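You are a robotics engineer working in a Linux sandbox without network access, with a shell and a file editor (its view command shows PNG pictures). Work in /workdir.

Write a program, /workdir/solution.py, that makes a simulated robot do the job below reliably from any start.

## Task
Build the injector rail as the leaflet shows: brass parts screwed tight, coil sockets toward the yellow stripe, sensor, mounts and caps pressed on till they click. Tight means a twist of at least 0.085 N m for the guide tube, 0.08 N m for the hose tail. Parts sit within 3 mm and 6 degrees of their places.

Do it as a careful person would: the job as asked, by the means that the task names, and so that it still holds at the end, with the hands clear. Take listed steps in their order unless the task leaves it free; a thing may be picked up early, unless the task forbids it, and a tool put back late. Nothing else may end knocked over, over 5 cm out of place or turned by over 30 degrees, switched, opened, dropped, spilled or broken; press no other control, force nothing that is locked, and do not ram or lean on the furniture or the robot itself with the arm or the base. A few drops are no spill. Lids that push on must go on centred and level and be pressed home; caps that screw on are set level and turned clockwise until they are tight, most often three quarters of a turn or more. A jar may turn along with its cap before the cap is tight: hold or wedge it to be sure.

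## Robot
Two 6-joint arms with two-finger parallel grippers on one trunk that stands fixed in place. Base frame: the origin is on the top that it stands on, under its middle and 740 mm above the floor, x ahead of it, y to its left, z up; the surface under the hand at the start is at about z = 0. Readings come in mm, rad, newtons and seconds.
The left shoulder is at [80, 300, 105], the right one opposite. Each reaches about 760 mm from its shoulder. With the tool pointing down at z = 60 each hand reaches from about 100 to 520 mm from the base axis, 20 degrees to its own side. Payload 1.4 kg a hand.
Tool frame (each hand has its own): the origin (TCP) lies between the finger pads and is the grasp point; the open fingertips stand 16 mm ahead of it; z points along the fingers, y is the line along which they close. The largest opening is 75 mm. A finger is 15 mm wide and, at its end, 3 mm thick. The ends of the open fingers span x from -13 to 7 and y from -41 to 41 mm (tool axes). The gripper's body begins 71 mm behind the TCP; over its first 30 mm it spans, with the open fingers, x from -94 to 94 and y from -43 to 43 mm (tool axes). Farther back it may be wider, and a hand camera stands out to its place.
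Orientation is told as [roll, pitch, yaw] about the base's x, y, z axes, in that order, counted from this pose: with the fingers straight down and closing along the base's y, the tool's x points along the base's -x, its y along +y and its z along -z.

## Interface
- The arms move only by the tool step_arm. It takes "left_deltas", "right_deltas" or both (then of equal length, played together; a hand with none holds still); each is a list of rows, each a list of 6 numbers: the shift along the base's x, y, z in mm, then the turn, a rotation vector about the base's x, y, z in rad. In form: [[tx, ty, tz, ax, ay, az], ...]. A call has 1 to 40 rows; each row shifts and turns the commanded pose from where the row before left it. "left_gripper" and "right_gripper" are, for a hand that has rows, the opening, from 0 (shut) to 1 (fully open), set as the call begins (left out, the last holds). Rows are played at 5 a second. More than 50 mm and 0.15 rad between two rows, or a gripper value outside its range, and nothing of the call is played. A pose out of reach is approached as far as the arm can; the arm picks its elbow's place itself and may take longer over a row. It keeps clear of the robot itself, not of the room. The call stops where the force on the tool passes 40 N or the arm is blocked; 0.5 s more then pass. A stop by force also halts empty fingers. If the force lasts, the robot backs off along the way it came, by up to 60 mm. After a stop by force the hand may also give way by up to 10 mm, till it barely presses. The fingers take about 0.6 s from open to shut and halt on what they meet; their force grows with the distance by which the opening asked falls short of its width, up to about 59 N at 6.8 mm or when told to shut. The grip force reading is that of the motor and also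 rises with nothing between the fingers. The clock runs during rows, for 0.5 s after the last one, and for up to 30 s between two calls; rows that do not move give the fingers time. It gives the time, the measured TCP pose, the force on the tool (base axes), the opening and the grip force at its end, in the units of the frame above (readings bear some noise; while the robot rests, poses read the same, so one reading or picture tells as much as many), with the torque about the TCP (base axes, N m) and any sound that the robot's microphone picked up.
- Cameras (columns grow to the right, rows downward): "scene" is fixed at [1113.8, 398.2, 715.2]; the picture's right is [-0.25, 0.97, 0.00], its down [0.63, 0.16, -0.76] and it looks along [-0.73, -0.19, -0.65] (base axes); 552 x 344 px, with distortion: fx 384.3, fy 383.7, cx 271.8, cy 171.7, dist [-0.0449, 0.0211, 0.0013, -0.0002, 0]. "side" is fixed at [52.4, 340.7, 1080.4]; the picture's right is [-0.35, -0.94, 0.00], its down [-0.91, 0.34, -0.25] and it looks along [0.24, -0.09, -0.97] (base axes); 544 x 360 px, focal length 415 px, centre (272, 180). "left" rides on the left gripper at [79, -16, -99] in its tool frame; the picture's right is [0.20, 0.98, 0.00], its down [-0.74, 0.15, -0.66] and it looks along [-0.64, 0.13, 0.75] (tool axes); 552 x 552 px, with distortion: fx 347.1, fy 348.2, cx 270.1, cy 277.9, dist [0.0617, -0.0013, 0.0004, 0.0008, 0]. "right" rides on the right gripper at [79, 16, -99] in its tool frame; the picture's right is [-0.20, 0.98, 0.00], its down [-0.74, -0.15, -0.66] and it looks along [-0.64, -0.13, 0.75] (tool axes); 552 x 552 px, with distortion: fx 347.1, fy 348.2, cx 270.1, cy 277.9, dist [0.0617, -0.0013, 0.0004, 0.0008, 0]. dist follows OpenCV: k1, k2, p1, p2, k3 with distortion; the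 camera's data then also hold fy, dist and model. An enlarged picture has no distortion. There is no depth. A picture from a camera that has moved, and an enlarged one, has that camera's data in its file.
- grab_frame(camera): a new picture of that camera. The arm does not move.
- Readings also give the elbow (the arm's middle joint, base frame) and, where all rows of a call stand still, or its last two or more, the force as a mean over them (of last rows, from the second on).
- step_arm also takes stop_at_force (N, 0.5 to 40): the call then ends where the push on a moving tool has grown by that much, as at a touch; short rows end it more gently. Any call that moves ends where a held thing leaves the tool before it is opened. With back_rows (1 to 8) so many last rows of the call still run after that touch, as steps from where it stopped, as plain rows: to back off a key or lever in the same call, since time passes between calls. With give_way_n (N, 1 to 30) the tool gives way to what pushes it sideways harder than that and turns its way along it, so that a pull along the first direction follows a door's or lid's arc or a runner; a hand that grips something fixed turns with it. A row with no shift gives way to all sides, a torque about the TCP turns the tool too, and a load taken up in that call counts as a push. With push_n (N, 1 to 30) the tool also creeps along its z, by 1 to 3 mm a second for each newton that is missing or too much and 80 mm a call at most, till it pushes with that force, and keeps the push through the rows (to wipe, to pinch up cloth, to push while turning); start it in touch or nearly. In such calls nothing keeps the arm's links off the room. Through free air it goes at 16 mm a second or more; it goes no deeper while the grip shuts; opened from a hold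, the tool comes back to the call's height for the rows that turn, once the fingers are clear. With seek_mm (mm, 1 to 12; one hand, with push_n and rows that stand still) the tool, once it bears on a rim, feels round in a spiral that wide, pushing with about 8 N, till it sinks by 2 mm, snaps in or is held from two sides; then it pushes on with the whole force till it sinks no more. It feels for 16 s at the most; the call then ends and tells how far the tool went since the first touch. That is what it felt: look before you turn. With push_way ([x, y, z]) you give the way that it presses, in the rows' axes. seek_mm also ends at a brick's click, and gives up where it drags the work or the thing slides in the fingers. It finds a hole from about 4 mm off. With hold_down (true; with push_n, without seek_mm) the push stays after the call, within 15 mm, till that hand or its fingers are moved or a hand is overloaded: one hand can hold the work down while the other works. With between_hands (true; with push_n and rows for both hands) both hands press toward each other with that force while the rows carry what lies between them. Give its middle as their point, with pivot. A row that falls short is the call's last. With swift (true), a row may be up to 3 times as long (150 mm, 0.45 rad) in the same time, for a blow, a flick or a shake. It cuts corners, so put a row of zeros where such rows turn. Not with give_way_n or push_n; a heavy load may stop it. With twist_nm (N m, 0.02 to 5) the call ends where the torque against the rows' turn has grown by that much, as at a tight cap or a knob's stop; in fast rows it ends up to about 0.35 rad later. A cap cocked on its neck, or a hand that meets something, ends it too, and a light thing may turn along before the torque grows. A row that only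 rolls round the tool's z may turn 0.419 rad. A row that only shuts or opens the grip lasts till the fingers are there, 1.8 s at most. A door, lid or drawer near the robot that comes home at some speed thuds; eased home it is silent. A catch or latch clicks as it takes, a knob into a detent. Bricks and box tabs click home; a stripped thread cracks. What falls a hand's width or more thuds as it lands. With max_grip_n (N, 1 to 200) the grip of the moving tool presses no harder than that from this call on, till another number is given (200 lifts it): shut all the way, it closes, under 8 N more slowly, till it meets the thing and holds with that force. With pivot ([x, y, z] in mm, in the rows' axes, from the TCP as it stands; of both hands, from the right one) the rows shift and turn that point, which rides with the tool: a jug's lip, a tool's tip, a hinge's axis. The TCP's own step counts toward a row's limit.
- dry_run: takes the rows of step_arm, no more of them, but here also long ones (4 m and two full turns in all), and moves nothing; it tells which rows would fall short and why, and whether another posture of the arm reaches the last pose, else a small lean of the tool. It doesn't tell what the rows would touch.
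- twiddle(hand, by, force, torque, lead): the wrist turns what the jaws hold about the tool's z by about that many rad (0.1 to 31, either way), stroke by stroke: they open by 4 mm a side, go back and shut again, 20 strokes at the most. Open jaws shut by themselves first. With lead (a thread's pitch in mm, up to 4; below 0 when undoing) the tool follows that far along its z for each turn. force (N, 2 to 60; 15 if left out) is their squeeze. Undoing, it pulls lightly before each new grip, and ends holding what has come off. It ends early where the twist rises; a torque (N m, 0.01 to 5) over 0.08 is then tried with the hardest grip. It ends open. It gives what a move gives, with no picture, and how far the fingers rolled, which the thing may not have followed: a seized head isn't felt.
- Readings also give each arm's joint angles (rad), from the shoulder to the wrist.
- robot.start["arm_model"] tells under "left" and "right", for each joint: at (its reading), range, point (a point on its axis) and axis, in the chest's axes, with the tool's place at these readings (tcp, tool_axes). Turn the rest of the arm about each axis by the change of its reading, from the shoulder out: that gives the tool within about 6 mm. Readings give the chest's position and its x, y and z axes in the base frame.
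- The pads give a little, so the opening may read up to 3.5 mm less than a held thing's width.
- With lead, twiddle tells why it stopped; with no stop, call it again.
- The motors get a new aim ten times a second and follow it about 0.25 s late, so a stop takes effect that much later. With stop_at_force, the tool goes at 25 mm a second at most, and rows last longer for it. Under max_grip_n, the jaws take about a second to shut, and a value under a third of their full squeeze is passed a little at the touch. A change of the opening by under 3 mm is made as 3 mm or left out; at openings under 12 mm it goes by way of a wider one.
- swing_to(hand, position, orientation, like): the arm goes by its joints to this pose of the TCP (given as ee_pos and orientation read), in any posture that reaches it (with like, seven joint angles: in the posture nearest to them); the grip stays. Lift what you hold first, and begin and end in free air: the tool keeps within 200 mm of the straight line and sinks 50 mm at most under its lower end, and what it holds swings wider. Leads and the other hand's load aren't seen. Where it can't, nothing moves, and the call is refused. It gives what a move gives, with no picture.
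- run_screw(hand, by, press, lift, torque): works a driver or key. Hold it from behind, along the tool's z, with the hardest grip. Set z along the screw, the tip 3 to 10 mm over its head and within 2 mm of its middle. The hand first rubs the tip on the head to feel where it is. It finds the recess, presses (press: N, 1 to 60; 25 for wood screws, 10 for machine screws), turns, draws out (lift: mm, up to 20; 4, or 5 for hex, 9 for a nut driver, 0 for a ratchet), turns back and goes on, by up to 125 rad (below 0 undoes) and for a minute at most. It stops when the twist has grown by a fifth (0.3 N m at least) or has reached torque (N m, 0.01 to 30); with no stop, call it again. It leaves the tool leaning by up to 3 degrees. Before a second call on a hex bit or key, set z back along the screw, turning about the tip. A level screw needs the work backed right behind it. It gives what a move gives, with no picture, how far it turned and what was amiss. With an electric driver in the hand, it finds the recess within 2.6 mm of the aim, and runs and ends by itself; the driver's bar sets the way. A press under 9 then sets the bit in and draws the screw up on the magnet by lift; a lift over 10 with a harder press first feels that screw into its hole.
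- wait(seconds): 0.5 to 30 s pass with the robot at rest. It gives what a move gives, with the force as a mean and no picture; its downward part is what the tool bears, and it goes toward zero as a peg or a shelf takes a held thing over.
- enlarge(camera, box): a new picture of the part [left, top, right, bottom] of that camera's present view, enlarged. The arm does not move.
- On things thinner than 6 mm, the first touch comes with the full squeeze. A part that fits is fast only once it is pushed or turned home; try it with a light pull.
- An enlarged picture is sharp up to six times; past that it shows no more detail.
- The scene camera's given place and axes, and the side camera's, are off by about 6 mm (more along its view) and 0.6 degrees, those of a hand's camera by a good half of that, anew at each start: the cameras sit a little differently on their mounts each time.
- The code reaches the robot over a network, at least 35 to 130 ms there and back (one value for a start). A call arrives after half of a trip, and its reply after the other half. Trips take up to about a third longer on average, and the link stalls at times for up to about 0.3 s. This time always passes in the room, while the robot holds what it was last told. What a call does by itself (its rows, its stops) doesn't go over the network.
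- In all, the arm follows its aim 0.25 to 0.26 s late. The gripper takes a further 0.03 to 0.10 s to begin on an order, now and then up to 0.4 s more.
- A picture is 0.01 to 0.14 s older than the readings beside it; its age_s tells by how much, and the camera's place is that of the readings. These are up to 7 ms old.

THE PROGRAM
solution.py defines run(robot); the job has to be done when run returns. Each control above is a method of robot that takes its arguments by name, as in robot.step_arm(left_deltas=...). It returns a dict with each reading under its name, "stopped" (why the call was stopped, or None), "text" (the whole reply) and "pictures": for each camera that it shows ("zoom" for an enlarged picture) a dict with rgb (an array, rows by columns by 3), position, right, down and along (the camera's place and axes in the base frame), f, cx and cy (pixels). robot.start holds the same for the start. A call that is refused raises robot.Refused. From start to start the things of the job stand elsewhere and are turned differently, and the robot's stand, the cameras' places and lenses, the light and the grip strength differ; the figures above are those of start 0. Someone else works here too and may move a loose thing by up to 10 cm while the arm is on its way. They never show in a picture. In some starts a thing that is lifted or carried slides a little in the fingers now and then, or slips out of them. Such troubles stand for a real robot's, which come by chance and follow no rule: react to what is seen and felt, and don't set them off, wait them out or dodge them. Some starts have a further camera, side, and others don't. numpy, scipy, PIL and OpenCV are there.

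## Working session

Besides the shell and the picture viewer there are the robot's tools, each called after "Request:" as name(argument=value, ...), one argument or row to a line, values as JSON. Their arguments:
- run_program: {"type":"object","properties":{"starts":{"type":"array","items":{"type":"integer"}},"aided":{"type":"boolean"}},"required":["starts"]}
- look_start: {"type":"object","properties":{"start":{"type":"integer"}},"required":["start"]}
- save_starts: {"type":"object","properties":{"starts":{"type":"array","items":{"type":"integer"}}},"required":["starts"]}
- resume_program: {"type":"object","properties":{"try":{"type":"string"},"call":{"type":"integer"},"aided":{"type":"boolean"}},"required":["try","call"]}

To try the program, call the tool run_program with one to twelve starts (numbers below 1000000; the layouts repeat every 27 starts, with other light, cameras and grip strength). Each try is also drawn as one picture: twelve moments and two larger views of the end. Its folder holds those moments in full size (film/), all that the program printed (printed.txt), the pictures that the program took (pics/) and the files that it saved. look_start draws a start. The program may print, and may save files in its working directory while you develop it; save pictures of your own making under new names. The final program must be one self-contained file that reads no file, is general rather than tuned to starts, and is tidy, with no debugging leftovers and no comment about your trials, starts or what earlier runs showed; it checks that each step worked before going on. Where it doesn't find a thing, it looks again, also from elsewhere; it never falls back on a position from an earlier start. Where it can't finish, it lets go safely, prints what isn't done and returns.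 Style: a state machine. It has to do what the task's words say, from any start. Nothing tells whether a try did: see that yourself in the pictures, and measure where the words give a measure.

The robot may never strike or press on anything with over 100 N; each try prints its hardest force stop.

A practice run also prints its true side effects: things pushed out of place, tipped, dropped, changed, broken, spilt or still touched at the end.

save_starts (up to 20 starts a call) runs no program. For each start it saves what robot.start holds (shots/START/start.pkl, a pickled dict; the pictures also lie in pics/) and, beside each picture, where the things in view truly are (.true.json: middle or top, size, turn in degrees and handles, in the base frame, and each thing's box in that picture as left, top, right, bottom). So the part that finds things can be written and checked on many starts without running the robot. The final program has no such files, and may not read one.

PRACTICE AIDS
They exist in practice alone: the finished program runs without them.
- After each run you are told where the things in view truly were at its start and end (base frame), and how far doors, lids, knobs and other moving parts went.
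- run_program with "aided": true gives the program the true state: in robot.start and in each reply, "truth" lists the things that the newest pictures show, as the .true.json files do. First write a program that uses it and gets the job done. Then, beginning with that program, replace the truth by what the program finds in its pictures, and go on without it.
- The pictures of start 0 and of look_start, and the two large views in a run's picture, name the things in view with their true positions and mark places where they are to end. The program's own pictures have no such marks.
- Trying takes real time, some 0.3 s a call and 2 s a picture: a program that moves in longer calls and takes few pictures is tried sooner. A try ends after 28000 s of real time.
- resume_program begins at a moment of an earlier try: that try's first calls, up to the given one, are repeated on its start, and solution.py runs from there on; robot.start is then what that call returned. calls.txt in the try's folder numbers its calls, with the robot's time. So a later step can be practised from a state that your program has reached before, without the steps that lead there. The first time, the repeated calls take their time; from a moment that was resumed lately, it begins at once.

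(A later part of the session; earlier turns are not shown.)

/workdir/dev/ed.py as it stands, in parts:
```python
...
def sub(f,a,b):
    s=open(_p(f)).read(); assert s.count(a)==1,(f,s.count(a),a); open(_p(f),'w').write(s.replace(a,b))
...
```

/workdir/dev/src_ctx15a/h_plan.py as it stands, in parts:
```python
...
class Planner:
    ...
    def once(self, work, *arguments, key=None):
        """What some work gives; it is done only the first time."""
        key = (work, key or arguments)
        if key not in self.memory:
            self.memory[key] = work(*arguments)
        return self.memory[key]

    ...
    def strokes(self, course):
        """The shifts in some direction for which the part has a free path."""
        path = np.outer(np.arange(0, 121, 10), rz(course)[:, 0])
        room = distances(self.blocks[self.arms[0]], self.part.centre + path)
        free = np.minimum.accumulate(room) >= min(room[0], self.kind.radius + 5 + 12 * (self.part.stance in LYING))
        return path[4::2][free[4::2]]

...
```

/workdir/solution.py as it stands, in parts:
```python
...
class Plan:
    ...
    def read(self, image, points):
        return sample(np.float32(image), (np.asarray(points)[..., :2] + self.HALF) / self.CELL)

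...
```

```bash
cd /workdir && cat src/j_job.py
```

```text
# ------------------------------------------------------------------- the job

MOST_EFFORT = 120
THREAD = 8 * math.pi
TIGHT_TWIST = 0.1
PROOF_TURN = 30 * DEG
PRESS_FORCES = (10, 16, 21, 26, 31, 34)
LEANS = np.array([0, 10, 20, 28, 36, 44]) * DEG


def widest_sweep(yaws):
    """The first yaw and the span of the longest unbroken run in some yaws that go clockwise in steps of 5 degrees."""
    runs = itertools.groupby(enumerate(yaws), lambda pair: round(pair[1] / 5 / DEG + pair[0]) % 72)
    run = max((list(run) for _, run in runs), key=len)
    return run[0][1], (len(run) - 1) * 5 * DEG


class Job:
    """The state machine. Each state is a method that returns the next state."""

    def __init__(self, robot):
        self.robot, self.calibration = robot, Calibration(robot.start)
        self.arms = [Arm(robot, hand, self.calibration) for hand in HANDS]
        self.bench = Bench(self.calibration, self.arms)
        self.eyes = Eyes(self.bench)
        self.slot = self.part = self.planner = self.move = self.nudge = None
        self.held = self.aimed = self.taken_at = self.hover = None
        self.offset, self.slant, self.reviewed, self.mishaps = np.eye(4), pose(DOWN), False, []

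    def run(self):
        state = self.start
        while state:
            try:
                state = state()
            except Exception as trouble:
                print("Trouble:", trouble)
                state = {self.put_back: self.back_off, self.back_off: self.get_bearings, self.finish: None}.get(
                    state, self.put_back)

    # Helpers

    def use(self, arm):
        for other in self.arms:
            if other is not arm and not other.parked:
                self.eyes.travel(other, park_posture(other.hand))
                other.parked = True
        self.arm = arm or self.arm
        return arm

    def spend(self, effort):
        """Counts the work on the present slot, so that it can't go on for ever."""
        self.slot.effort += effort
        if self.slot.effort > MOST_EFFORT:
            raise Trouble("too many attempts at the " + self.slot.kind.name)

    def wake(self, arm):
        """Gets an arm ready that has not worked yet, and takes in what it sees."""
        arm.awake, bench, first = True, self.bench, not self.calibration.x.any()
        views = self.eyes.survey(self.use(arm))
        if first and not find_rail(views, self.calibration):
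            arm.follow([arm.q, park_posture(arm.hand)])
            arm.parked = True
            return
        if first:
            bench.find_leaflet(views)
        else:
            for view in sorted(views, key=lambda view: -rail_marks_shown(view, self.calibration)):
                sight_rail(view, self.calibration)
        views += self.eyes.calibrate(arm)
        if first or bench.leaflet is None:
            bench.find_leaflet(views)
        if first or arm.calibrated:
            bench.update([bench.prepare(view) for view in views])

    def inspect(self, point):
        """Looks at a place from near by, with the arm that suits best. Gives whether that could be done."""
        for arm in sorted(self.arms, key=lambda arm: norm(arm.shoulder - point) - 200 * (arm is self.arm)):
            if arm.calibrated and self.eyes.go_to_see(self.use(arm), point, self.slot.viewpoints):
                self.bench.update([self.eyes.look(arm)[0]])
                return True
        return False

    def has_lead(self):
        return any(part.kind is self.slot.kind and part.score > 0.42 and part.setbacks < 2 for part in self.bench.parts)

    def clicked(self):
        return any(arm.snapped for arm in self.arms)

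    def carry(self, T):
        self.eyes.travel(self.arm, self.arm.solve(T, 0), load=load_balls(self.part.kind, self.held))
        self.must_hold()

    def must_hold(self):
        if abs(self.arm.width + 1 - grip_width(self.part.kind, self.move.grasp.held)) > 4:
            raise Trouble("the %s is not held as it should be" % self.part.kind.name)

    def measure_hold(self, view=None):
        """Looks at how the part sits in the fingers. Gives how far that is from the plan, in mm and degrees."""
        held = self.eyes.held_part(self.arm, self.part.kind, self.held, view)
        self.held = self.held if held is None else held
        return norm((self.held - self.move.held)[:3, 3]), angle(self.held[:3, 2], self.move.held[:3, 2]) / DEG

    def tool_for(self, height=0.0):
        """The tool's pose that brings the held part to some height over its target."""
        spin = 0 if self.part.kind is COIL else heading(inv(self.held) @ self.move.held)
        return inv(self.offset) @ shift(z=height) @ self.move.target @ inv(self.held @ pose(rz(spin)))

    def foot(self):
        return (self.offset @ self.arm.pose @ self.held)[:3, 3]

    def sink(self):
        """Lowers the held part with a light push for as long as it goes down. Gives the height of its foot."""
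        height = self.foot()[2]
        for count in range(7):
            self.arm.push(3, rows=7)
            self.must_hold()
            before, height = height, self.foot()[2]
            if height < self.slot.rest or count and before - height < 0.6:
                break
        return height

    def correct_offset(self, others=()):
        """Looks at the rail, to learn what error the calibration has left in this posture. Gives the view."""
        view, rail = self.eyes.look(self.arm, others)
        if rail is not None:
            self.offset = inv(rail.pose) @ inv(view.camera)
        return view

    def over(self, yaw, z):
        """The pose of a tool that stands over the slot at some height, and then leans about its fingers."""
        return pose(rz(yaw), apply(inv(self.offset), (*self.slot.pose[:2, 3], z))) @ self.slant

    def postures_over(self, arm, z, width):
        """The yaws at which a tool can stand over the slot, as {yaw: posture}, clockwise in order."""
        space = Space(arm, self.bench.blocks(arm, [self.slot]), width)
        free = []
        for yaw in np.arange(0, 360, 5) * DEG:
            q, above = arm.solve(self.over(yaw, z), 0.1), arm.solve(self.over(yaw, z + 30), 0.02)
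            if (q is not None and above is not None and above[2] > STRAIGHT_ELBOW and space.room(q) > 0.5
                    and not self.bench.is_barred(self.over(yaw, z))):
                free.append((yaw, q))
        return dict(sorted(free, key=lambda pair: -pair[1][5]))

    def free_yaws(self, z, width, merit=bool):
        """Chooses the arm for the part in the slot, and the least lean whose yaws merit a 1. Gives the postures."""
        options, reach, self.offset = [], shift(z=-PAD if width else -16), np.eye(4)
        arms = sorted((arm for arm in self.arms if arm.calibrated),
                      key=lambda arm: (self.slot.worked_by.count(arm) // 2, arm is not self.arm))
        for lean, arm in itertools.product(LEANS, arms):
            self.slant = reach @ pose(ry(-lean) @ DOWN) @ reach
            postures = self.postures_over(arm, z, width)
            if postures:
                options.append((-merit(list(postures)), arm, self.slant, postures))
                if options[-1][0] <= -1:
                    break
        if not options:
            raise Trouble("no room over the " + self.slot.kind.name)
        _, arm, self.slant, postures = cheapest(options)
        self.slot.worked_by.append(self.use(arm))
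        return postures

    def permits(self, arm, T, out=np.eye(4)):
        """Whether the robot lets an arm into a pose and out of it by some shift. If not, the pose is barred."""
        postures = [arm.solve(T, 0), arm.solve(out @ T, 0)]
        if all(q is not None and (guard_room(q, arm.hand) >= 60 or arm.is_allowed(q)) for q in postures):
            return True
        self.bench.barred_poses.append(T)
        return False

    def come_down(self, yaw, z, width):
        arm = self.arm
        if not self.permits(arm, self.over(yaw, z), shift(z=30)):
            raise Trouble("the arm may not go over the " + self.slot.kind.name)
        self.eyes.travel(arm, arm.solve(self.over(yaw, z + 30), 0), width)
        arm.settle(self.over(yaw, z + 30), 2.0, tries=2)
        self.correct_offset()
        arm.slide(self.over(yaw, z + 22), 8)
        arm.slide(self.over(yaw, z), 8)
        if arm.settle(self.over(yaw, z), 1.0, tries=3) > 3 and arm.settle(self.over(yaw, z), 1.5, tries=4) > 5:
            raise Trouble("the hand didn't get to the " + self.slot.kind.name)

    def arc(self, first, last, z):
        yaws = np.linspace(first, last, math.ceil(abs(last - first) / 0.135) + 2)[1:]
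        return [self.arm.aim_at(self.over(yaw, z)) for yaw in yaws]

    def stroke(self, first, sweep, z, width, pushing=False, **options):
        """Grips the part in the slot, turns it clockwise, lets go and turns back. Gives the turn and any stop."""
        arm = self.arm
        arm.settle(self.over(first, z), 1.0, tries=3)
        arm.grip(0)
        if arm.width < 2 * self.slot.kind.radius - 5:
            raise Trouble("the fingers missed the " + self.slot.kind.name)
        aims = self.arc(first, first - sweep, z)
        stopped = arm.push(2, aims, **options) if pushing else arm.play(aims, **options)
        turned = sweep / 2 + wrap(first - sweep / 2 - heading(arm.pose[:3, :3] @ DOWN))
        arm.grip(width)
        arm.play(self.arc(first - turned, first, z))
        return turned, stopped

    # States

    def start(self):
        for arm in self.arms:
            arm.follow([arm.q, np.array([arm.q[0], -0.2, 1.25, 1.45, 0, 0])], 0)
        self.arms[1].follow([self.arms[1].q, park_posture("right")])
        self.arms[1].parked = True
        return self.get_bearings

    def get_bearings(self):
        if any(arm.calibrated for arm in self.arms):
            return self.choose_slot
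        asleep = [arm for arm in self.arms if not arm.awake]
        if not asleep:
            print("The rail was not found.")
            return self.finish
        self.wake(asleep[0])
        return self.get_bearings

    def choose_slot(self):
        self.slot = next((slot for slot in self.bench.slots if not slot.done), self.slot)
        if self.slot.done:
            return self.finish if self.reviewed else self.review
        if self.slot.effort > MOST_EFFORT:
            return self.finish
        return self.check if self.slot.filled else self.find

    def find(self):
        while self.mishaps:
            self.inspect(self.mishaps.pop())
        parts = [part for part in self.bench.parts if part.kind is self.slot.kind and part.setbacks < 4]
        if not parts:
            return self.search
        self.spend(0.3)
        part = max(parts, key=lambda part: 3 * min(part.score, 0.5) - part.setbacks - norm(part.centre) / 2000)
        part.setbacks += 1
        if not self.inspect(part.centre):
            self.part = part
            return self.plan if part.score > 0.5 else self.find
        part = next((other for other in self.bench.parts if other.kind is part.kind and overlap(other, part)), part)
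        self.part = self.eyes.loose_part(self.arm, part)
        if self.part is None:
            self.bench.dismissed.append(part)
            return self.find
        return self.find if part.kind is COIL and self.part.clarity < CLEAR and part.setbacks < 2 else self.plan

    def search(self):
        self.spend(5)
        bench, kind = self.bench, self.slot.kind
        bench.parts = [part for part in bench.parts if part.kind.paint != kind.paint]
        bench.fallen.add(kind)
        self.slot.searches += 1
        if self.slot.searches % 2 == 0:
            return self.comb
        if self.slot.searches > 1:
            bench.dismissed = bench.dismissed[1::2]
        for arm in sorted(self.arms, key=lambda arm: arm is not self.arm):
            if not arm.awake:
                self.wake(arm)
            elif arm.calibrated:
                bench.update([bench.prepare(view) for view in self.eyes.survey(self.use(arm))])
            if self.has_lead() and self.slot.searches == 1:
                return self.find
        for part in in_holder(kind):
            bench.enter(part)
        return self.find

    def comb(self):
        spots = self.slot.unseen or self.bench.lookouts()
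        while spots and not self.has_lead():
            spots.sort(key=lambda spot: -norm(spot - self.arm.pose[:3, 3]))
            self.inspect(spots.pop())
        self.slot.unseen = spots
        return self.find

    def plan(self):
        if self.part.kind is not self.slot.kind:
            return self.find
        self.spend(0.5)
        ready = [arm for arm in self.arms if arm.calibrated]
        groups = [ready] + [self.arms] * any(not arm.awake for arm in self.arms)
        for daring, group in itertools.product((False, True), groups):
            self.planner = Planner(self.bench, group, self.part, self.slot, daring)
            self.move = self.planner.next_move()
            if self.move:
                return self.approach
        return self.reach_behind

    def reach_behind(self):
        self.spend(0.5)
        self.nudge = self.planner.nudge()
        if self.nudge is None:
            return self.make_way
        arm, T, way, _ = self.nudge
        self.part.setbacks = 0
        if not arm.awake:
            self.wake(arm)
            return self.find
        if not (self.permits(arm, T, shift(z=RAKE_HOVER)) and self.permits(arm, T, shift(*way))):
            return self.reach_behind
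        self.eyes.travel(self.use(arm), arm.solve(shift(z=RAKE_HOVER) @ T, 0), 0)
        return self.draw_nearer

    def make_way(self):
        other = self.planner.hindrance()
        if other is None:
            for arm in self.arms:
                arm.leeway = min(arm.leeway + 3, 34)
            raise Trouble("no way to take the " + self.part.kind.name)
        self.part.setbacks = 0
        self.part, self.planner = other, Planner(self.bench, self.planner.arms, other, self.slot, True)
        self.move = self.planner.move_aside()
        return self.approach if self.move else self.reach_behind

    def draw_nearer(self):
        self.spend(1)
        part, (arm, T, way, lack), correction = self.part, self.nudge, np.zeros(3)
        self.bench.failed_poses.append(T)
        hover, height = shift(z=RAKE_HOVER) @ T, apply(T, TIP)[2] - part.place[2, 3]
        for _ in range(5):
            arm.settle(stretched(arm, shift(*correction) @ hover, height), 2.0, TIP, 3)
            seen = displacement(self.eyes.zoom(arm, part.centre, 60), part)
            if seen is None:
                self.eyes.loose_part(arm, part)
                return self.find
            miss = (apply(hover, TIP) + seen + lack - apply(arm.pose, TIP))[:2]
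            if norm(miss) < 2:
                break
            correction += 0.7 * (seen + lack - correction)
        if lack.any() and norm(miss) > 8:
            arm.leeway = norm(lack) - norm(miss) + 8
            return self.find
        arm.push(2, rows=18)
        arm.play(between(arm.command, shift(*way @ arm.base[:3, :3]) @ arm.command, 4, 1))
        for place in (part.place, shift(*way) @ part.place):
            self.bench.enter(Part(part.kind, part.stance, place, 0.45, GUESSED))
        self.bench.fallen.add(part.kind)
        self.mishaps.append(part.centre + way / 4)
        arm.rise(PICK_HOVER)
        return self.find

    def approach(self):
        arm, grasp, part = self.move.arm, self.move.grasp, self.part
        if not arm.awake:
            self.wake(arm)
            part.setbacks = 0
            return self.find
        self.aimed, out = part.place @ grasp.tool, shift(z=PICK_HOVER)
        if not (self.permits(arm, self.aimed, out) and self.permits(arm, self.move.goal)):
            return self.plan
        self.eyes.travel(self.use(arm), arm.solve(out @ self.aimed, 0), self.move.opening)
        self.part = self.eyes.loose_part(arm, part)
        if self.part is None:
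            self.bench.failed_poses.append(self.aimed)
            return self.find if self.inspect(part.centre) else self.search
        place = self.part.place if directed(part.kind, part.stance) else pose(part.place[:3, :3], self.part.place[:3, 3])
        if (self.part.stance != part.stance or abs(heading(inv(part.place) @ place)) > 20 * DEG
                or not self.planner.still_suits(self.move, place)):
            return self.plan
        self.aimed = self.taken_at = place @ grasp.tool
        self.hover = out @ self.taken_at
        return self.pick

    def pick(self):
        arm, T = self.arm, self.taken_at
        near = T @ small(0.75 * gap(T, self.hover))
        arm.slide(near)
        arm.settle(near, 2.0, tries=2)
        arm.slide(T, 8)
        if arm.settle(T, 1.0, tries=3) > 3 and arm.settle(T, 1.5, tries=4) > 6:
            raise Trouble("the hand didn't get to the " + self.part.kind.name)
        self.held, self.offset = centred(self.part.kind, inv(arm.pose) @ self.part.pose), np.eye(4)
        arm.grip(0)
        self.bench.forget(self.part)
        self.must_hold()
        arm.slide(self.hover, 10)
        if arm.pose[2, 3] < T[2, 3] + 10:
            raise Trouble("what the fingers hold doesn't come loose")
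        self.must_hold()
        self.measure_hold()
        return self.aim

    def aim(self):
        move = self.planner.amend(self.move, self.held)
        if move is None:
            raise Trouble("the %s sits badly in the fingers" % self.part.kind.name)
        self.move, self.aimed = move, move.goal
        return self.align if move.into else self.set_down

    def set_down(self):
        arm, move, self.offset = self.arm, self.move, np.eye(4)
        self.carry(self.tool_for(PICK_HOVER))
        mm, degrees = self.measure_hold()
        if mm > 2.5 or degrees > 3:
            self.spend(1)
            return self.aim
        arm.slide(self.tool_for(6), 10)
        arm.slide(self.tool_for(), 3)
        arm.settle(self.tool_for(), 1.0, tries=2)
        arm.grip(release_width(self.part.kind, move))
        self.bench.enter(move.result)
        self.part, self.held, self.aimed = move.result, None, None
        arm.rise(PICK_HOVER)
        return self.plan

    def align(self):
        arm, slot, kind = self.arm, self.slot, self.slot.kind
        entry = slot.entry - slot.pose[2, 3]
        self.carry(self.tool_for(entry + 2 * SEAT_HOVER + 4))
        arm.slide(self.tool_for(entry + SEAT_HOVER), 6)
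        for _ in range(4):
            self.must_hold()
            view = self.correct_offset([(kind.model, arm.pose @ self.held)])
            mm, degrees = self.measure_hold(None if kind is COIL else view)
            if mm > 5 or degrees > 6:
                self.spend(1)
                arm.rise(15)
                return self.aim
            miss = norm(self.foot()[:2] - slot.pose[:2, 3])
            arm.slide(self.tool_for(entry + SEAT_HOVER - 3), 4)
            arm.settle(self.tool_for(entry + SEAT_HOVER - 3), 0.5, self.held[:3, 3], 5)
            if miss < 2.5:
                break
        self.must_hold()
        return self.insert

    def insert(self):
        arm, slot = self.arm, self.slot
        for each in self.arms:
            each.snapped = False
        if self.sink() > slot.rest + 1.3:
            found = arm.push(6, rows=3, seek_mm=4)
            high = self.sink() > slot.rest + 1.3 + slot.misses + 2 * (slot.fastening == "screw")
            astray = not found and norm(self.foot()[:2] - slot.pose[:2, 3]) > 4.5
            if (high or astray) and not arm.snapped:
                arm.rise(slot.entry + SEAT_HOVER - self.foot()[2])
                slot.misses += 1
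                self.spend(4)
                if slot.misses % 4 == 0:
                    raise Trouble("the %s doesn't go in as it is held" % slot.kind.name)
                return self.align
        slot.filled, slot.fast, slot.seen = True, arm.snapped, shift(z=slot.rest - slot.pose[2, 3]) @ slot.pose
        return self.let_go

    def let_go(self):
        arm = self.arm
        arm.slide(arm.pose, 5)
        arm.grip(grip_width(self.slot.kind, self.held) + LET_GO)
        self.held = self.aimed = None
        arm.rise(45)
        return self.check

    def check(self):
        slot = self.slot
        self.spend(1)
        seen = self.eyes.seated_part(self.arm, slot) if norm(self.arm.pose[:3, 3] - slot.pose[:3, 3]) < 120 else None
        for _ in range(2):
            if seen is None and self.inspect(slot.pose[:3, 3] + 10 * UP):
                seen = self.eyes.seated_part(self.arm, slot)
        if seen is None:
            slot.filled = False
            self.bench.fallen.add(slot.kind)
            raise Trouble("the %s is not in its place" % slot.kind.name)
        slot.seen, d = seen, gap(slot.pose, seen)
        if slot.fastening == "screw" and not (slot.fast and d[2] < 2):
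            return self.screw
        if slot.fastening == "press" and not (slot.fast and d[2] < 3):
            return self.press
        if slot.kind is COIL and abs(d[5]) > 2.5 * DEG:
            return self.turn_coil
        slot.done = True
        return self.choose_slot

    def screw(self):
        slot, kind = self.slot, self.slot.kind
        self.spend(5)
        width, z = 2 * kind.radius + 11, slot.pose[2, 3] + kind.grips[-1] + PAD + 3
        first, sweep = widest_sweep(list(self.free_yaws(z, width, lambda yaws: widest_sweep(yaws)[1] / 1.2)))
        left = THREAD + 0.3
        self.come_down(first, z, width)
        for count in range(math.ceil(THREAD / max(sweep, 1.0)) + 6):
            turned, stopped = self.stroke(first, min(sweep, left), z, width, count == 0, twist_nm=TIGHT_TWIST)
            left -= turned
            if stopped or left < 0.2:
                before = self.eyes.seated_part(self.arm, slot)
                self.stroke(first, PROOF_TURN, z, width)
                after = self.eyes.seated_part(self.arm, slot)
                slot.fast = (before is not None and after is not None
                             and abs(wrap(6 * (heading(after) - heading(before)))) < 6 * 12 * DEG)
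                if slot.fast:
                    break
                left = max(left - PROOF_TURN, 1.6)
        self.arm.rise(40)
        return self.check

    def press(self):
        slot, kind = self.slot, self.slot.kind
        self.spend(5)
        gripping, slot.presses = slot.presses % 3 == 1, slot.presses + 1
        width, z = (2 * kind.radius + 11, kind.grips[-1] + PAD) if gripping else (0, kind.length + 16 + 4)
        z += slot.seen[2, 3]
        postures, arm = self.free_yaws(z, width), self.arm
        yaw = min(postures, key=lambda yaw: 2 * abs(postures[yaw][5]) + abs(postures[yaw][5] - arm.q[5]))
        self.come_down(yaw, z, width)
        if gripping:
            arm.grip(0)
        else:
            arm.push(4, rows=4)
        q = arm.read_q
        for force in PRESS_FORCES:
            if self.clicked() or arm.bear_down(q, force):
                break
        slot.firm_presses += arm.reading[arm.hand + "_contact_force"][2] > 25
        slot.fast = self.clicked() or slot.firm_presses > 3
        arm.bear_down(q, 0)
        arm.grip(width)
        arm.rise(35)
        return self.check

    def turn_coil(self):
        slot = self.slot
        self.spend(3)
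        width, z = 2 * COIL.radius + LET_GO, slot.seen[2, 3] + COIL.grips[-1] + PAD
        error = wrap(heading(slot.seen) - heading(slot.pose))
        postures = self.free_yaws(z, width, lambda yaws: np.abs(np.cos(np.array(yaws) - error)).max() + 0.1)
        yaw = min(postures, key=lambda yaw: abs(math.sin(yaw - error)) + 0.01 * abs(postures[yaw][5]))
        self.come_down(yaw, z, width)
        self.arm.grip(0)
        error += wrap(yaw - heading(self.arm.pose[:3, :3] @ DOWN))
        self.arm.play(self.arc(yaw, yaw - error, z))
        self.arm.grip(width)
        self.arm.rise(45)
        return self.check

    def put_back(self):
        arm = self.arm
        if self.slot is not None:
            self.slot.effort += 2
        if self.aimed is not None:
            self.bench.failed_poses.append(self.aimed)
        if self.held is not None:
            self.bench.fallen.add(self.part.kind)
            if arm.width > 4:
                if norm((arm.pose - self.taken_at)[:3, 3]) > PICK_HOVER + 15:
                    arm.rise(20)
                    self.eyes.travel(arm, arm.solve(self.hover, 0), load=load_balls(self.part.kind, self.held))
                arm.slide(self.taken_at, 6)
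        return self.back_off

    def back_off(self):
        arm = self.arm
        if self.held is not None:
            self.bench.enter(self.part)
            self.mishaps.append(arm.pose[:3, 3] * [1, 1, 0])
        self.held = self.aimed = None
        if arm.reading[arm.hand + "_gripper_force"] > 5 and arm.width > 4:
            arm.grip(min(arm.width + 12, FULL_WIDTH))
        if self.hover is not None and norm((arm.pose - self.taken_at)[:3, 3]) < PICK_HOVER - 10:
            arm.slide(self.hover, 10)
        elif arm.pose[2, 3] < 130:
            arm.rise(35)
        return self.get_bearings

    def review(self):
        self.reviewed = True
        for slot in self.bench.slots:
            if slot.done and slot.kind is COIL:
                slot.done, slot.effort = False, MOST_EFFORT / 2
        return self.choose_slot

    def finish(self):
        for slot in self.bench.slots:
            if not slot.done:
                print("Not done: the %s at %+d mm along the rail" % (slot.kind.name, slot.pose[1, 3]))
        self.use(None)


def run(robot):
    Job(robot).run()
```

```bash
cd /workdir && cat src/h_plan.py
```

```text
# ------------------------------------------------------------------ planning

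TIP = np.array([0, 0, 16.0])
TIP_CORNERS = TIP + [(x, y, 0) for x in (-4.8, 4.8) for y in (-1, 1)]
TIP_CLEARANCE, PAD, FAR_OUT = 2.5, 8.0, 715.0
RAKE_TILTS = (-20, 0, 20, 40, 50, 55, 59, 62, 65, 68, 71)
PICK_HOVER, RAKE_HOVER, SEAT_HOVER, LET_GO = 38.0, 32.0, 6.0, 7.0


def between_fingers(kind, held, margin=0.0):
    """Where the closing fingers meet a part: the least and the greatest y."""
    x, y, z = apply(held, kind.skin).T
    met = y[(z < 16 + margin) & (x < 4.8 + margin) & (x > 0.9 * z - 19.2 - 1.35 * margin)]
    return np.array([met.min(), met.max()]) if len(met) else np.zeros(2)


def across_socket(kind, held):
    return kind is COIL and abs(held[1, 0]) > 0.95


def on_nut(kind, held):
    return kind.paint == "brass" and np.ptp(between_fingers(kind, held, -4.0)) > 22.5


def grip_width(kind, held):
    """The opening with which a part is held."""
    return 42.0 if across_socket(kind, held) else 25.5 if on_nut(kind, held) else 2 * kind.radius


def centred(kind, held):
    """A part's pose in the tool's frame after the closing fingers have centred and squared it."""
    axis = held[:3, 2]
    point = apply(held, (0, 0, -(held[:3, 3] - [0, 0, PAD]) @ axis))
    hinge = np.cross(axis, axis * [1, 0, 1])
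    square = turn(hinge / (norm(hinge) + 1e-9) * math.asin(abs(axis[1])))
    held = pose(square, point * [1, 0, 1]) @ shift(*-point) @ held
    return held @ pose(rz(math.atan(held[1, 1] / held[1, 0]))) @ shift(-6) if across_socket(kind, held) else held


def misfit(kind, held):
    """By how much the fingers may close on something else than the section that they should take."""
    spans = np.array([np.ptp(between_fingers(kind, held, margin)) for margin in (-1.0, 1.0)])
    return 0.0 if on_nut(kind, held) else np.abs(spans - grip_width(kind, held)).max()


def clearance(T, width):
    """The height of the hand's lowest point."""
    balls = tool_balls("left", width)
    return (balls[:, :3] @ T[2, :3] + T[2, 3] - balls[:, 3]).min()


def stretched(arm, T, height):
    """A pose with the tips at some height, or where that is out of reach, a flatter one that gets as near as it can."""
    tip = apply(T, TIP)
    out = (tip - arm.shoulder) * [1, 1, 0] / norm((tip - arm.shoulder)[:2])
    for short, tilt in itertools.product(range(22), range(9)):
        R = turn(np.cross(out, UP) * tilt * DEG) @ T[:3, :3]
        flatter = pose(R, tip - out * short - R @ TIP)
        if arm.solve(flatter, 0.02) is not None and clearance(flatter, 0) > tip[2] - height - 1:
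            return flatter
    raise Trouble("a pose is out of reach")


class Grasp:
    """A way to take a part. tool: the tool's pose in the part's place; held: the part's pose in the tool's frame."""

    def __init__(self, kind, rest, tool, width, cost):
        self.tool, self.width, self.cost = tool, width, cost
        self.held = centred(kind, inv(tool) @ rest)


def plain_grasp(kind, stance, cost, R, height, skew=0.0):
    """The pads on the part's axis, or as near to it as the table lets them."""
    rest = kind.stances[stance]
    aside = 6 * across_socket(kind, inv(pose(R)) @ rest)
    T = pose(R, apply(rest, (aside, 0, height))) @ shift(z=-PAD)
    width = 2 * (kind.radius + aside) / math.cos(skew) + 16 * abs(math.tan(skew))
    lift = max(0.0, TIP_CLEARANCE - apply(T, TIP_CORNERS * [1, width / 2 + 7, 1])[:, 2].min()) / -R[2, 2]
    grasp = Grasp(kind, rest, T @ shift(z=-lift), width, cost)
    return grasp if lift < 11 and misfit(kind, grasp.held) < 1 and not on_nut(kind, grasp.held) else None


def grasps_for(kind, stance):
    """The usual ways to take a part in some stance, the best first. A positive tilt brings the camera down."""
    grasps = []
    if stance in LYING:
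        for spin, tilt, lean, skew, k in itertools.product(
                (0, 180), (48, 44, 38, 30, 20, 10, 0, -15, -30), (0, 10, -10, 20, -20),
                (0, 12, -12, 22, -22, 32, -32), range(len(kind.grips))):
            spread_of_pads = (kind.radius * abs(math.sin(skew * DEG)) + 4.8) / math.cos(skew * DEG)
            low, high = kind.body[0] + spread_of_pads, kind.body[1] - spread_of_pads
            if low < high and not (k and (lean or skew)):
                R = rx(lean * DEG) @ rz((spin + skew) * DEG) @ ry(-tilt * DEG) @ DOWN
                cost = abs(tilt) / 15 + abs(lean) / 3 + (skew / 7) ** 2 + k / 2
                height = kind.grips[k] if kind.length > 30 or abs(tilt) > 35 else kind.grips[k] - 4
                height = max((low + high) / 2, min(height, high - 3)) if skew else height
                options = (plain_grasp(kind, stance, cost + more / 2, R, height + more, skew * DEG)
                           for more in (0, 2, 4, 6) if not more or height + more < high + 2)
                grasps.append(next(filter(None, options), None))
    else:
        heights = kind.grips if stance == "upright" else [kind.length - h for h in kind.grips]
        for spin, tilt, k in itertools.product(range(0, 360, 15), (0, 10, 20, 30, 38, 45, 50, 55, -15, -30, -38),
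                                               range(len(heights))):
            awkward = 3 * (kind is COIL and abs(math.sin(spin * DEG)) > 0.4)
            R = rz(spin * DEG) @ ry(-tilt * DEG) @ DOWN
            grasps.append(plain_grasp(kind, stance, abs(tilt) / 5 + k + awkward, R, heights[k]))
    return sorted(filter(None, grasps), key=lambda grasp: grasp.cost)


GRASPS = {(kind, stance): grasps_for(kind, stance) for kind in KINDS for stance in kind.stances}


class Move:
    """Taking a part with one arm and putting it down again. into: the slot, or else result: the part afterwards."""

    def __init__(self, arm, grasp, opening, cost, held):
        self.arm, self.grasp, self.opening, self.cost, self.held = arm, grasp, opening, cost, held
        self.tilt = math.atan2(-held[0, 2], -held[2, 2])
        self.goal = self.into = self.result = None

    @property
    def target(self):
        """The pose in which the part is left."""
        return self.goal @ self.held

    def ending(self, cost, goal, into=None, result=None):
        move = Move(self.arm, self.grasp, self.opening, self.cost + cost, self.held)
        move.goal, move.into, move.result = goal, into, result
        return move


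def release_width(kind, move):
    """The opening with which a part is left on the table."""
    return min(move.opening, grip_width(kind, move.held) + 18)


def cheapest(options):
    return min(options, key=lambda option: option[0], default=None)


class Planner:
    """Finds the next move that brings a part toward its slot. A daring one goes nearer to things and to limits."""

    def __init__(self, bench, arms, part, slot, daring, ignored=()):
        self.bench, self.arms, self.part, self.slot, self.kind = bench, arms, part, slot, part.kind
        self.margin, self.daring, self.memory = 2.0 if daring else 4.0, daring, {}
        self.blocks = {arm: bench.blocks(arm, [part, *ignored]) for arm in arms}
        self.to_base = {arm: inv(arm.base) for arm in arms}

    def once(self, work, *arguments, key=None):
        """What some work gives; it is done only the first time."""
        key = (work, key or arguments)
        if key not in self.memory:
            self.memory[key] = work(*arguments)
        return self.memory[key]

    def space(self, arm, width):
        return Space(arm, self.blocks[arm], width)

    def postures(self, arm, T, rise):
        """The postures at a pose and some way above it; None where the arm has none."""
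        postures = []
        for z in (0, rise):
            postures.append(inverse(self.to_base[arm] @ shift(z=z) @ T, arm.hand))
            if joint_room(postures[-1]) < 0.02 or arm.room_at(postures[-1]) < (0.035 if self.daring else 0.06):
                return None
        return postures

    def price(self, arm, T, width, rise, floor=0.0):
        """What it costs to come down to a pose from some way above it; None where that can't be done."""
        postures, space = self.postures(arm, T, rise), self.once(self.space, arm, width)
        room = space.room(postures[0], floor) if postures else -1
        if room < self.margin or space.room(postures[1]) < self.margin or self.bench.is_barred(T):
            return None
        failures = sum(likeness(T, other) for other in self.bench.failed_poses)
        strain = max(0.0, 0.25 - min(map(arm.room_at, postures)), STRAIGHT_ELBOW + 0.1 - postures[1][2])
        return max(0.0, 10 - room) / 2 + 10 * strain + 8 * failures

    def picks(self, part):
        """The ways to take a part, the cheapest for each way of holding it."""
        found = {}
        for arm, grasp in itertools.product(self.arms, GRASPS[self.kind, part.stance]):
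            key = self.hold(arm, grasp.held, 0.4)
            for extra, cost in ((18, 0), (11, 1.5)):
                if grasp.cost < min(found[key].cost if key in found else 99, 15 + 99 * (part is self.part)):
                    opening = min(round(grasp.width + extra), FULL_WIDTH)
                    price = self.price(arm, part.place @ grasp.tool, opening, PICK_HOVER, part.place[2, 3])
                    if price is not None:
                        if key not in found or grasp.cost + price + cost < found[key].cost:
                            found[key] = Move(arm, grasp, opening, grasp.cost + price + cost, grasp.held)
                        break
        return sorted(found.values(), key=lambda move: move.cost)

    def hold(self, arm, held, fineness=1.0):
        """A key that is the same for grasps that hold the part alike."""
        numbers = [*held[:3, 3], *50 * held[:3, 2], *10 * held[:3, 0] * (self.kind is COIL)]
        return (arm, *np.round(np.array(numbers) * fineness))

    def seating(self, pick):
        """The best (cost, tool pose) that puts a held part home, or None."""
        options, rise = [], self.slot.entry + 2 * SEAT_HOVER - self.slot.pose[2, 3] + 10
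        handy = self.kind is self.slot.kind and (-68 if self.kind is SENSOR else -8) < pick.tilt / DEG < 36
        for spin in range(0, 1 if self.kind is COIL else 360, 10) if handy else ():
            T = self.slot.pose @ pose(rz(spin * DEG)) @ inv(pick.held)
            price = self.price(pick.arm, T, grip_width(self.kind, pick.held) + LET_GO, rise)
            if price is not None:
                options.append((price + abs(pick.arm.solve(T, 0)[5]) / 2, T))
        return cheapest(options)

    def endings(self, pick, stance):
        """Tool poses, in the frame of the new place, that leave the part in some stance; with their costs."""
        held, options = pick.held, []
        rolls = (0, 16, -16, 45, -45, 75, -75) if self.kind is COIL else (0, 180, 12, -12, 168, -168)
        for lean, roll in itertools.product((0, 4, -4, 8, -8, 12, -12), rolls if stance in LYING else [0]):
            spin = roll * DEG + (0 if self.kind is COIL else math.atan2(held[1, 0], held[1, 1]))
            T = pose(ry(lean * DEG)) @ self.kind.stances[stance] @ pose(rz(spin))
            T = self.kind.resting(T) @ inv(held)
            if T[2, 2] < 0 and clearance(T, grip_width(self.kind, held) + LET_GO) > TIP_CLEARANCE - 1.5:
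                options.append((abs(lean) / 2 + 2 * bool(roll % 180), T))
        return sorted(options, key=lambda option: option[0])[:3]

    def putting(self, pick, result):
        """The best (cost, tool pose) that leaves a held part as result; a round one may stand turned any way."""
        options, width = [], release_width(self.kind, pick)
        for cost, T in self.once(self.endings, pick, result.stance, key=(self.hold(pick.arm, pick.held), result.stance)):
            for spin in [0] if directed(self.kind, result.stance) else range(0, 360, 20):
                if not options or cost + 0.5 < cheapest(options)[0]:
                    goal = result.place @ pose(rz(spin * DEG)) @ T
                    price = self.price(pick.arm, goal, width, PICK_HOVER)
                    options += [] if price is None else [(cost + price, goal)]
        return cheapest(options)

    def finish(self, pick, result=None):
        """The move that starts with a pick and ends in the slot, or else as result; None if there is none."""
        key = self.hold(pick.arm, pick.held)
        if result is None:
            option = self.once(self.seating, pick, key=key)
            return option and pick.ending(*option, into=self.slot)
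        option = self.once(self.putting, pick, result, key=(key, result))
        return option and pick.ending(*option, result=result)

    def best_move(self, part, result=None):
        best = None
        for pick in self.once(self.picks, part)[:40]:
            if best and pick.cost >= best.cost:
                break
            move = self.finish(pick, result)
            best = move if move and (best is None or move.cost < best.cost) else best
        return best

    def stopovers(self):
        """Places and stances in which the part might be put down on its way."""
        target = self.slot.pose[:3, 3]
        groups = [[min(self.arms, key=lambda arm: norm(arm.shoulder - target))]] + [self.arms] * (len(self.arms) > 1)
        states = []
        for group in groups:
            spots = self.bench.free_spots(group, (2 * target + self.part.centre) / 3, [self.part])
            for stance, spot in itertools.product(self.kind.stances, spots):
                if self.part.stance in (stance, *self.kind.rare) or stance not in ("inverted", *self.kind.rare):
                    out = math.atan2(*(spot - group[0].shoulder[:2])[::-1])
                    turns = (90, -90, 135, -135, 180, 0) if directed(self.kind, stance) else (0,)
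                    states += [Part(self.kind, stance, flat(*spot, out + a * DEG)) for a in turns]
        return states

    def search(self, part, depth):
        """The first move of the best way that it finds with so many stopovers; its cost is that of the whole way."""
        if depth == 0:
            return self.best_move(part)
        moves, last_stance = [], "lying" if self.kind is SENSOR else "upright"
        for result in self.once(self.stopovers):
            if result is not part and (depth > 1 or result.stance == last_stance):
                move = self.best_move(part, result)
                then = move and self.once(self.search, result, depth - 1)
                if then:
                    move.cost += then.cost + 6
                    moves.append(move)
                    if len(moves) > 2 or part is not self.part:
                        break
        return min(moves, key=lambda move: move.cost, default=None)

    def next_move(self):
        best = None
        for depth in range(4):
            move = self.search(self.part, depth)
            if move and (best is None or move.cost < best.cost):
                best = move
            if best and best.cost < 10 * (depth + 1) + self.once(self.picks, self.part)[0].cost:
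                break
        return best

    def rakes(self, course, leans):
        """Poses, with their costs, from which the closed fingers can draw the part along the table in some direction."""
        part, back = self.part, -rz(course)[:, 0]
        points = apply(part.pose, part.kind.skin) - part.place[:3, 3]
        points = points[np.abs(points @ rz(course)[:, 1]) < 8]
        top, edge = points[:, 2].max(), (points @ back).max()
        for tilt, lean, yaw, spin in itertools.product(RAKE_TILTS, leans, (0, 5, -5, 10), (90, -90)):
            R = rz(course + yaw * DEG) @ ry(tilt * DEG) @ rx(lean * DEG) @ rz(spin * DEG) @ DOWN
            cost, slope = abs(tilt - 20) / 20 + abs(lean) / 10 + abs(yaw) / 5, math.tan(max(tilt, 0) * DEG)
            for more, depth in ((0, top - 3), (2, 8), (5, 3), (9, 0.5)):
                tip = part.place[:3, 3] + back * (edge + 6 + depth * slope) + (top - depth) * UP
                yield cost + more, pose(R, tip - R @ TIP)

    def rakes_of(self, arm):
        """An arm's rakes as (cost, pose, course, lack). Near the end of its reach it has to draw straight in.

        lack: by how much the pose falls short of the part. Only a look from there tells whether the arm is too short.
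        """
        x, y, _ = arm.shoulder - self.part.centre
        home = math.atan2(y, x)
        if math.hypot(x, y) < FAR_OUT:
            return [(*rake, course, np.zeros(3)) for course in np.arange(0, 360, 20) * DEG
                    for rake in self.rakes(course, (0, 20, -20, 38, -38))]
        rakes = [(2 * cost + 10 * abs(course - home), T, course) for course in home + np.arange(-14, 15, 7) * DEG
                 for cost, T in self.rakes(course, (0, 12, -12)) if clearance(T, 0) > self.part.place[2, 3] + 2]
        for lack in np.outer(np.arange(0, max(arm.leeway, 1), 3), -rz(home)[:, 0]):
            within = [(cost, shift(*-lack) @ T, course, lack) for cost, T, course in rakes
                      if self.postures(arm, shift(*-lack) @ T, RAKE_HOVER)]
            if len(within) > 50:
                return within
        return []

    def strokes(self, course):
        """The shifts in some direction for which the part has a free path."""
        path = np.outer(np.arange(0, 121, 10), rz(course)[:, 0])
        room = distances(self.blocks[self.arms[0]], self.part.centre + path)
        free = np.minimum.accumulate(room) >= min(room[0], self.kind.radius + 5 + 12 * (self.part.stance in LYING))
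        return path[4::2][free[4::2]]

    def gain(self, way):
        """What it would cost to take the part after a shift."""
        moved = Part(self.kind, self.part.stance, shift(*way) @ self.part.place)
        remote = min(abs(norm(moved.centre - arm.shoulder) - 350) for arm in self.arms) / 10
        return remote + min([pick.cost for pick in self.picks(moved)], default=30)

    def nudge(self):
        """A way to draw the part to where it can be taken: (arm, the tool's first pose, its shift, lack); or None."""
        floor, found = self.part.place[2, 3], []
        options = [(*rake, arm) for arm in self.arms for rake in self.rakes_of(arm)]
        for cost, T, course, lack, arm in sorted(options, key=lambda option: option[0]):
            prices = []
            for way in [-lack, *self.once(self.strokes, course)]:
                prices.append(self.price(arm, shift(*way + lack) @ T, 0, RAKE_HOVER, floor))
                if prices[-1] is None:
                    break
                if len(prices) > 1:
                    total = cost + max(prices) + norm(lack) + norm(way) / 15 + self.once(self.gain, way, key=tuple(way))
                    found.append((total, arm, T, way, lack))
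            if len(found) > 1500:
                break
        return cheapest(found)[1:] if found else None

    def hindrance(self):
        """The loose part that has to go before the part can be drawn nearer; or None."""
        others = sorted((other for other in self.bench.sighted() if other is not self.part),
                        key=lambda other: norm(other.centre - self.part.centre))
        for count, other in enumerate(others[:4], 1):
            if Planner(self.bench, self.arms, self.part, self.slot, True, others[:count]).nudge():
                return other
        return None

    def move_aside(self):
        """A move that leaves the part as it is on a free spot; or None."""
        results = (result for result in self.stopovers() if result.stance == self.part.stance)
        return next(filter(None, (self.best_move(self.part, result) for result in results)), None)

    def still_suits(self, move, place):
        """Whether a move's grasp can be made with the part a little off its place."""
        self.margin, self.daring = 1.5, True
        return self.price(move.arm, place @ move.grasp.tool, move.opening, PICK_HOVER, place[2, 3]) is not None

    def amend(self, move, held):
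        """The rest of a move, planned anew for the part as it really sits in the fingers."""
        pick = Move(move.arm, move.grasp, move.opening, 0.0, held)
        self.memory = {(self.picks, (self.part,)): [pick]}
        return self.finish(pick, move.result) or self.next_move()
```

```bash
cd /workdir && python - <<'E'
exec(open('dev/ed.py').read())
sub('h_plan.py',"itertools.product(range(22), range(9))","itertools.product(range(45), range(9))")
sub('h_plan.py',"""            prices = []
            for way in [-lack, *self.once(self.strokes, course)]:
""","""            prices, strokes = [], self.once(self.strokes, course)
            for way in [-lack, *(strokes if T[2, 2] < -0.5 else strokes[:1])]:
""")
E
cat src/*.py > solution.py; cat dev/mock2.py | head -40; time python dev/mock2.py 84 7 2>&1 | tail -15
```

```text
"""Kinematic smoke test of the job logic: perfect arms, vision replaced by the map."""
import sys;_args=sys.argv[1:];sys.argv=sys.argv[:1]
exec(open('/workdir/dev/plan1.py').read().split("if __name__")[0])
import traceback
class Mock:
    class Refused(Exception): pass
    def __init__(s,start): s.start=start;s.T={h:read_pose(start,h) for h in HANDS};s.w={h:75. for h in HANDS};s.t=0;s.n=0;s.job=None
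    def reading(s,text='',stopped=None):
        r={'text':text,'stopped':stopped,'t':s.t}
        for h in HANDS:
            M=s.T[h][:3,:3]@DOWN
            r.update({h+'_ee_pos':s.T[h][:3,3].copy(),h+'_orientation':[math.atan2(M[2,1],M[2,2]),-math.asin(M[2,0]),math.atan2(M[1,0],M[0,0])],h+'_gripper_width':s.w[h],h+'_contact_force':np.zeros(3),h+'_gripper_force':20})
        return r
    def dry_run(s,**k): return {'text':''}
    def step_arm(s,**k):
        s.n+=1;j=s.job;text=''
        for h in HANDS:
            rows=k.get(h+'_deltas')
            if rows is None: continue
            assert 1<=len(rows)<=40
            if h+'_gripper' in k:
                s.w[h]=75*k[h+'_gripper']
                if s.w[h]==0 and j.slot and s.state in('pick','screw','turn_coil'): s.w[h]=(grip_width(j.part.kind,j.held) if s.state=='pick' else 2*j.slot.kind.radius)-1
            for r in rows:
                assert norm(r[:3])<=50 and norm(r[3:])<=.15
                s.T[h]=pose(turn(r[3:])@s.T[h][:3,:3],s.T[h][:3,3]+r[:3]);s.t+=.2
                if joint_room(inverse(s.T[h],h))<-.02: print('   beyond limits',s.state,inverse(s.T[h],h))
            if 'push_n' in k and s.state=='insert': s.T[h][:3,3]+=np.array(k['push_way'])*(j.foot()[2]-j.slot.rest)
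            if 'push_n' in k and s.state=='press': text='heard: snap'
        s.t+=.6
        return s.reading(text)
_det=Space.detour
def _d(self,a,b,*x):
    r=_det(self,a,b,*x);print('   detour',self.hand,a,b,r and len(r),'%.0f %.0f'%(self.room(a),self.room(b)));return r
Space.detour=_d
def mock(s,verbose=False):
    rng=np.random.default_rng(s);keys=sorted(pickle.load(open('/workdir/dev/benches.pkl','rb')));key=s if s<1000 else keys[rng.integers(len(keys))]
    B,_=bench_of(key);r=Mock(start_of(0));j=r.job=Job(r)
    j.calibration.x,j.calibration.P=B.calibration.x,B.calibration.P;j.bench.leaflet=B.leaflet
    need={k:sum(x.kind is k for x in B.slots) for k in KINDS}
   lean guide tube -21.0 right 20 22 sweep 1.8
   lean guide tube 21.0 right 10 28 sweep 2.4
   lean guide tube 63.0 right 10 43 sweep 3.7
   lean mount -104.0 right 28 18 sweep 1.5
   84 SEARCH sensor []
   lean coil -63.0 right 28 19 sweep 1.6
   lean coil -21.0 right 20 22 sweep 1.8
   lean cap -63.0 right 28 12 sweep 1.0
   lean cap -21.0 right 20 8 sweep 0.6
   lean cap 21.0 left 20 17 sweep 1.4
   lean cap 63.0 right 10 23 sweep 1.9
84 L3 rakes 3 ##########.######### robot 1651s calls 811 picks 36 cpu 132s right
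   nudge sensor lying [-248. -170.    9.] r [291, 309] leaf [-489.  -79.] base [73.  9.] gap 8 ('right', array([ 7., 39.,  0.])) 20s
   nudge sensor lying [-248. -170.    9.] r [291, 309] leaf [-489.  -79.] base [73.  9.] gap 8 ('right', array([ 7., 39.,  0.])) 20s
7 L7 rakes 1 #################### robot 1397s calls 682 picks 33 cpu 70s right
real	3m26.022s
user	3m25.934s
sys	0m0.152s
```

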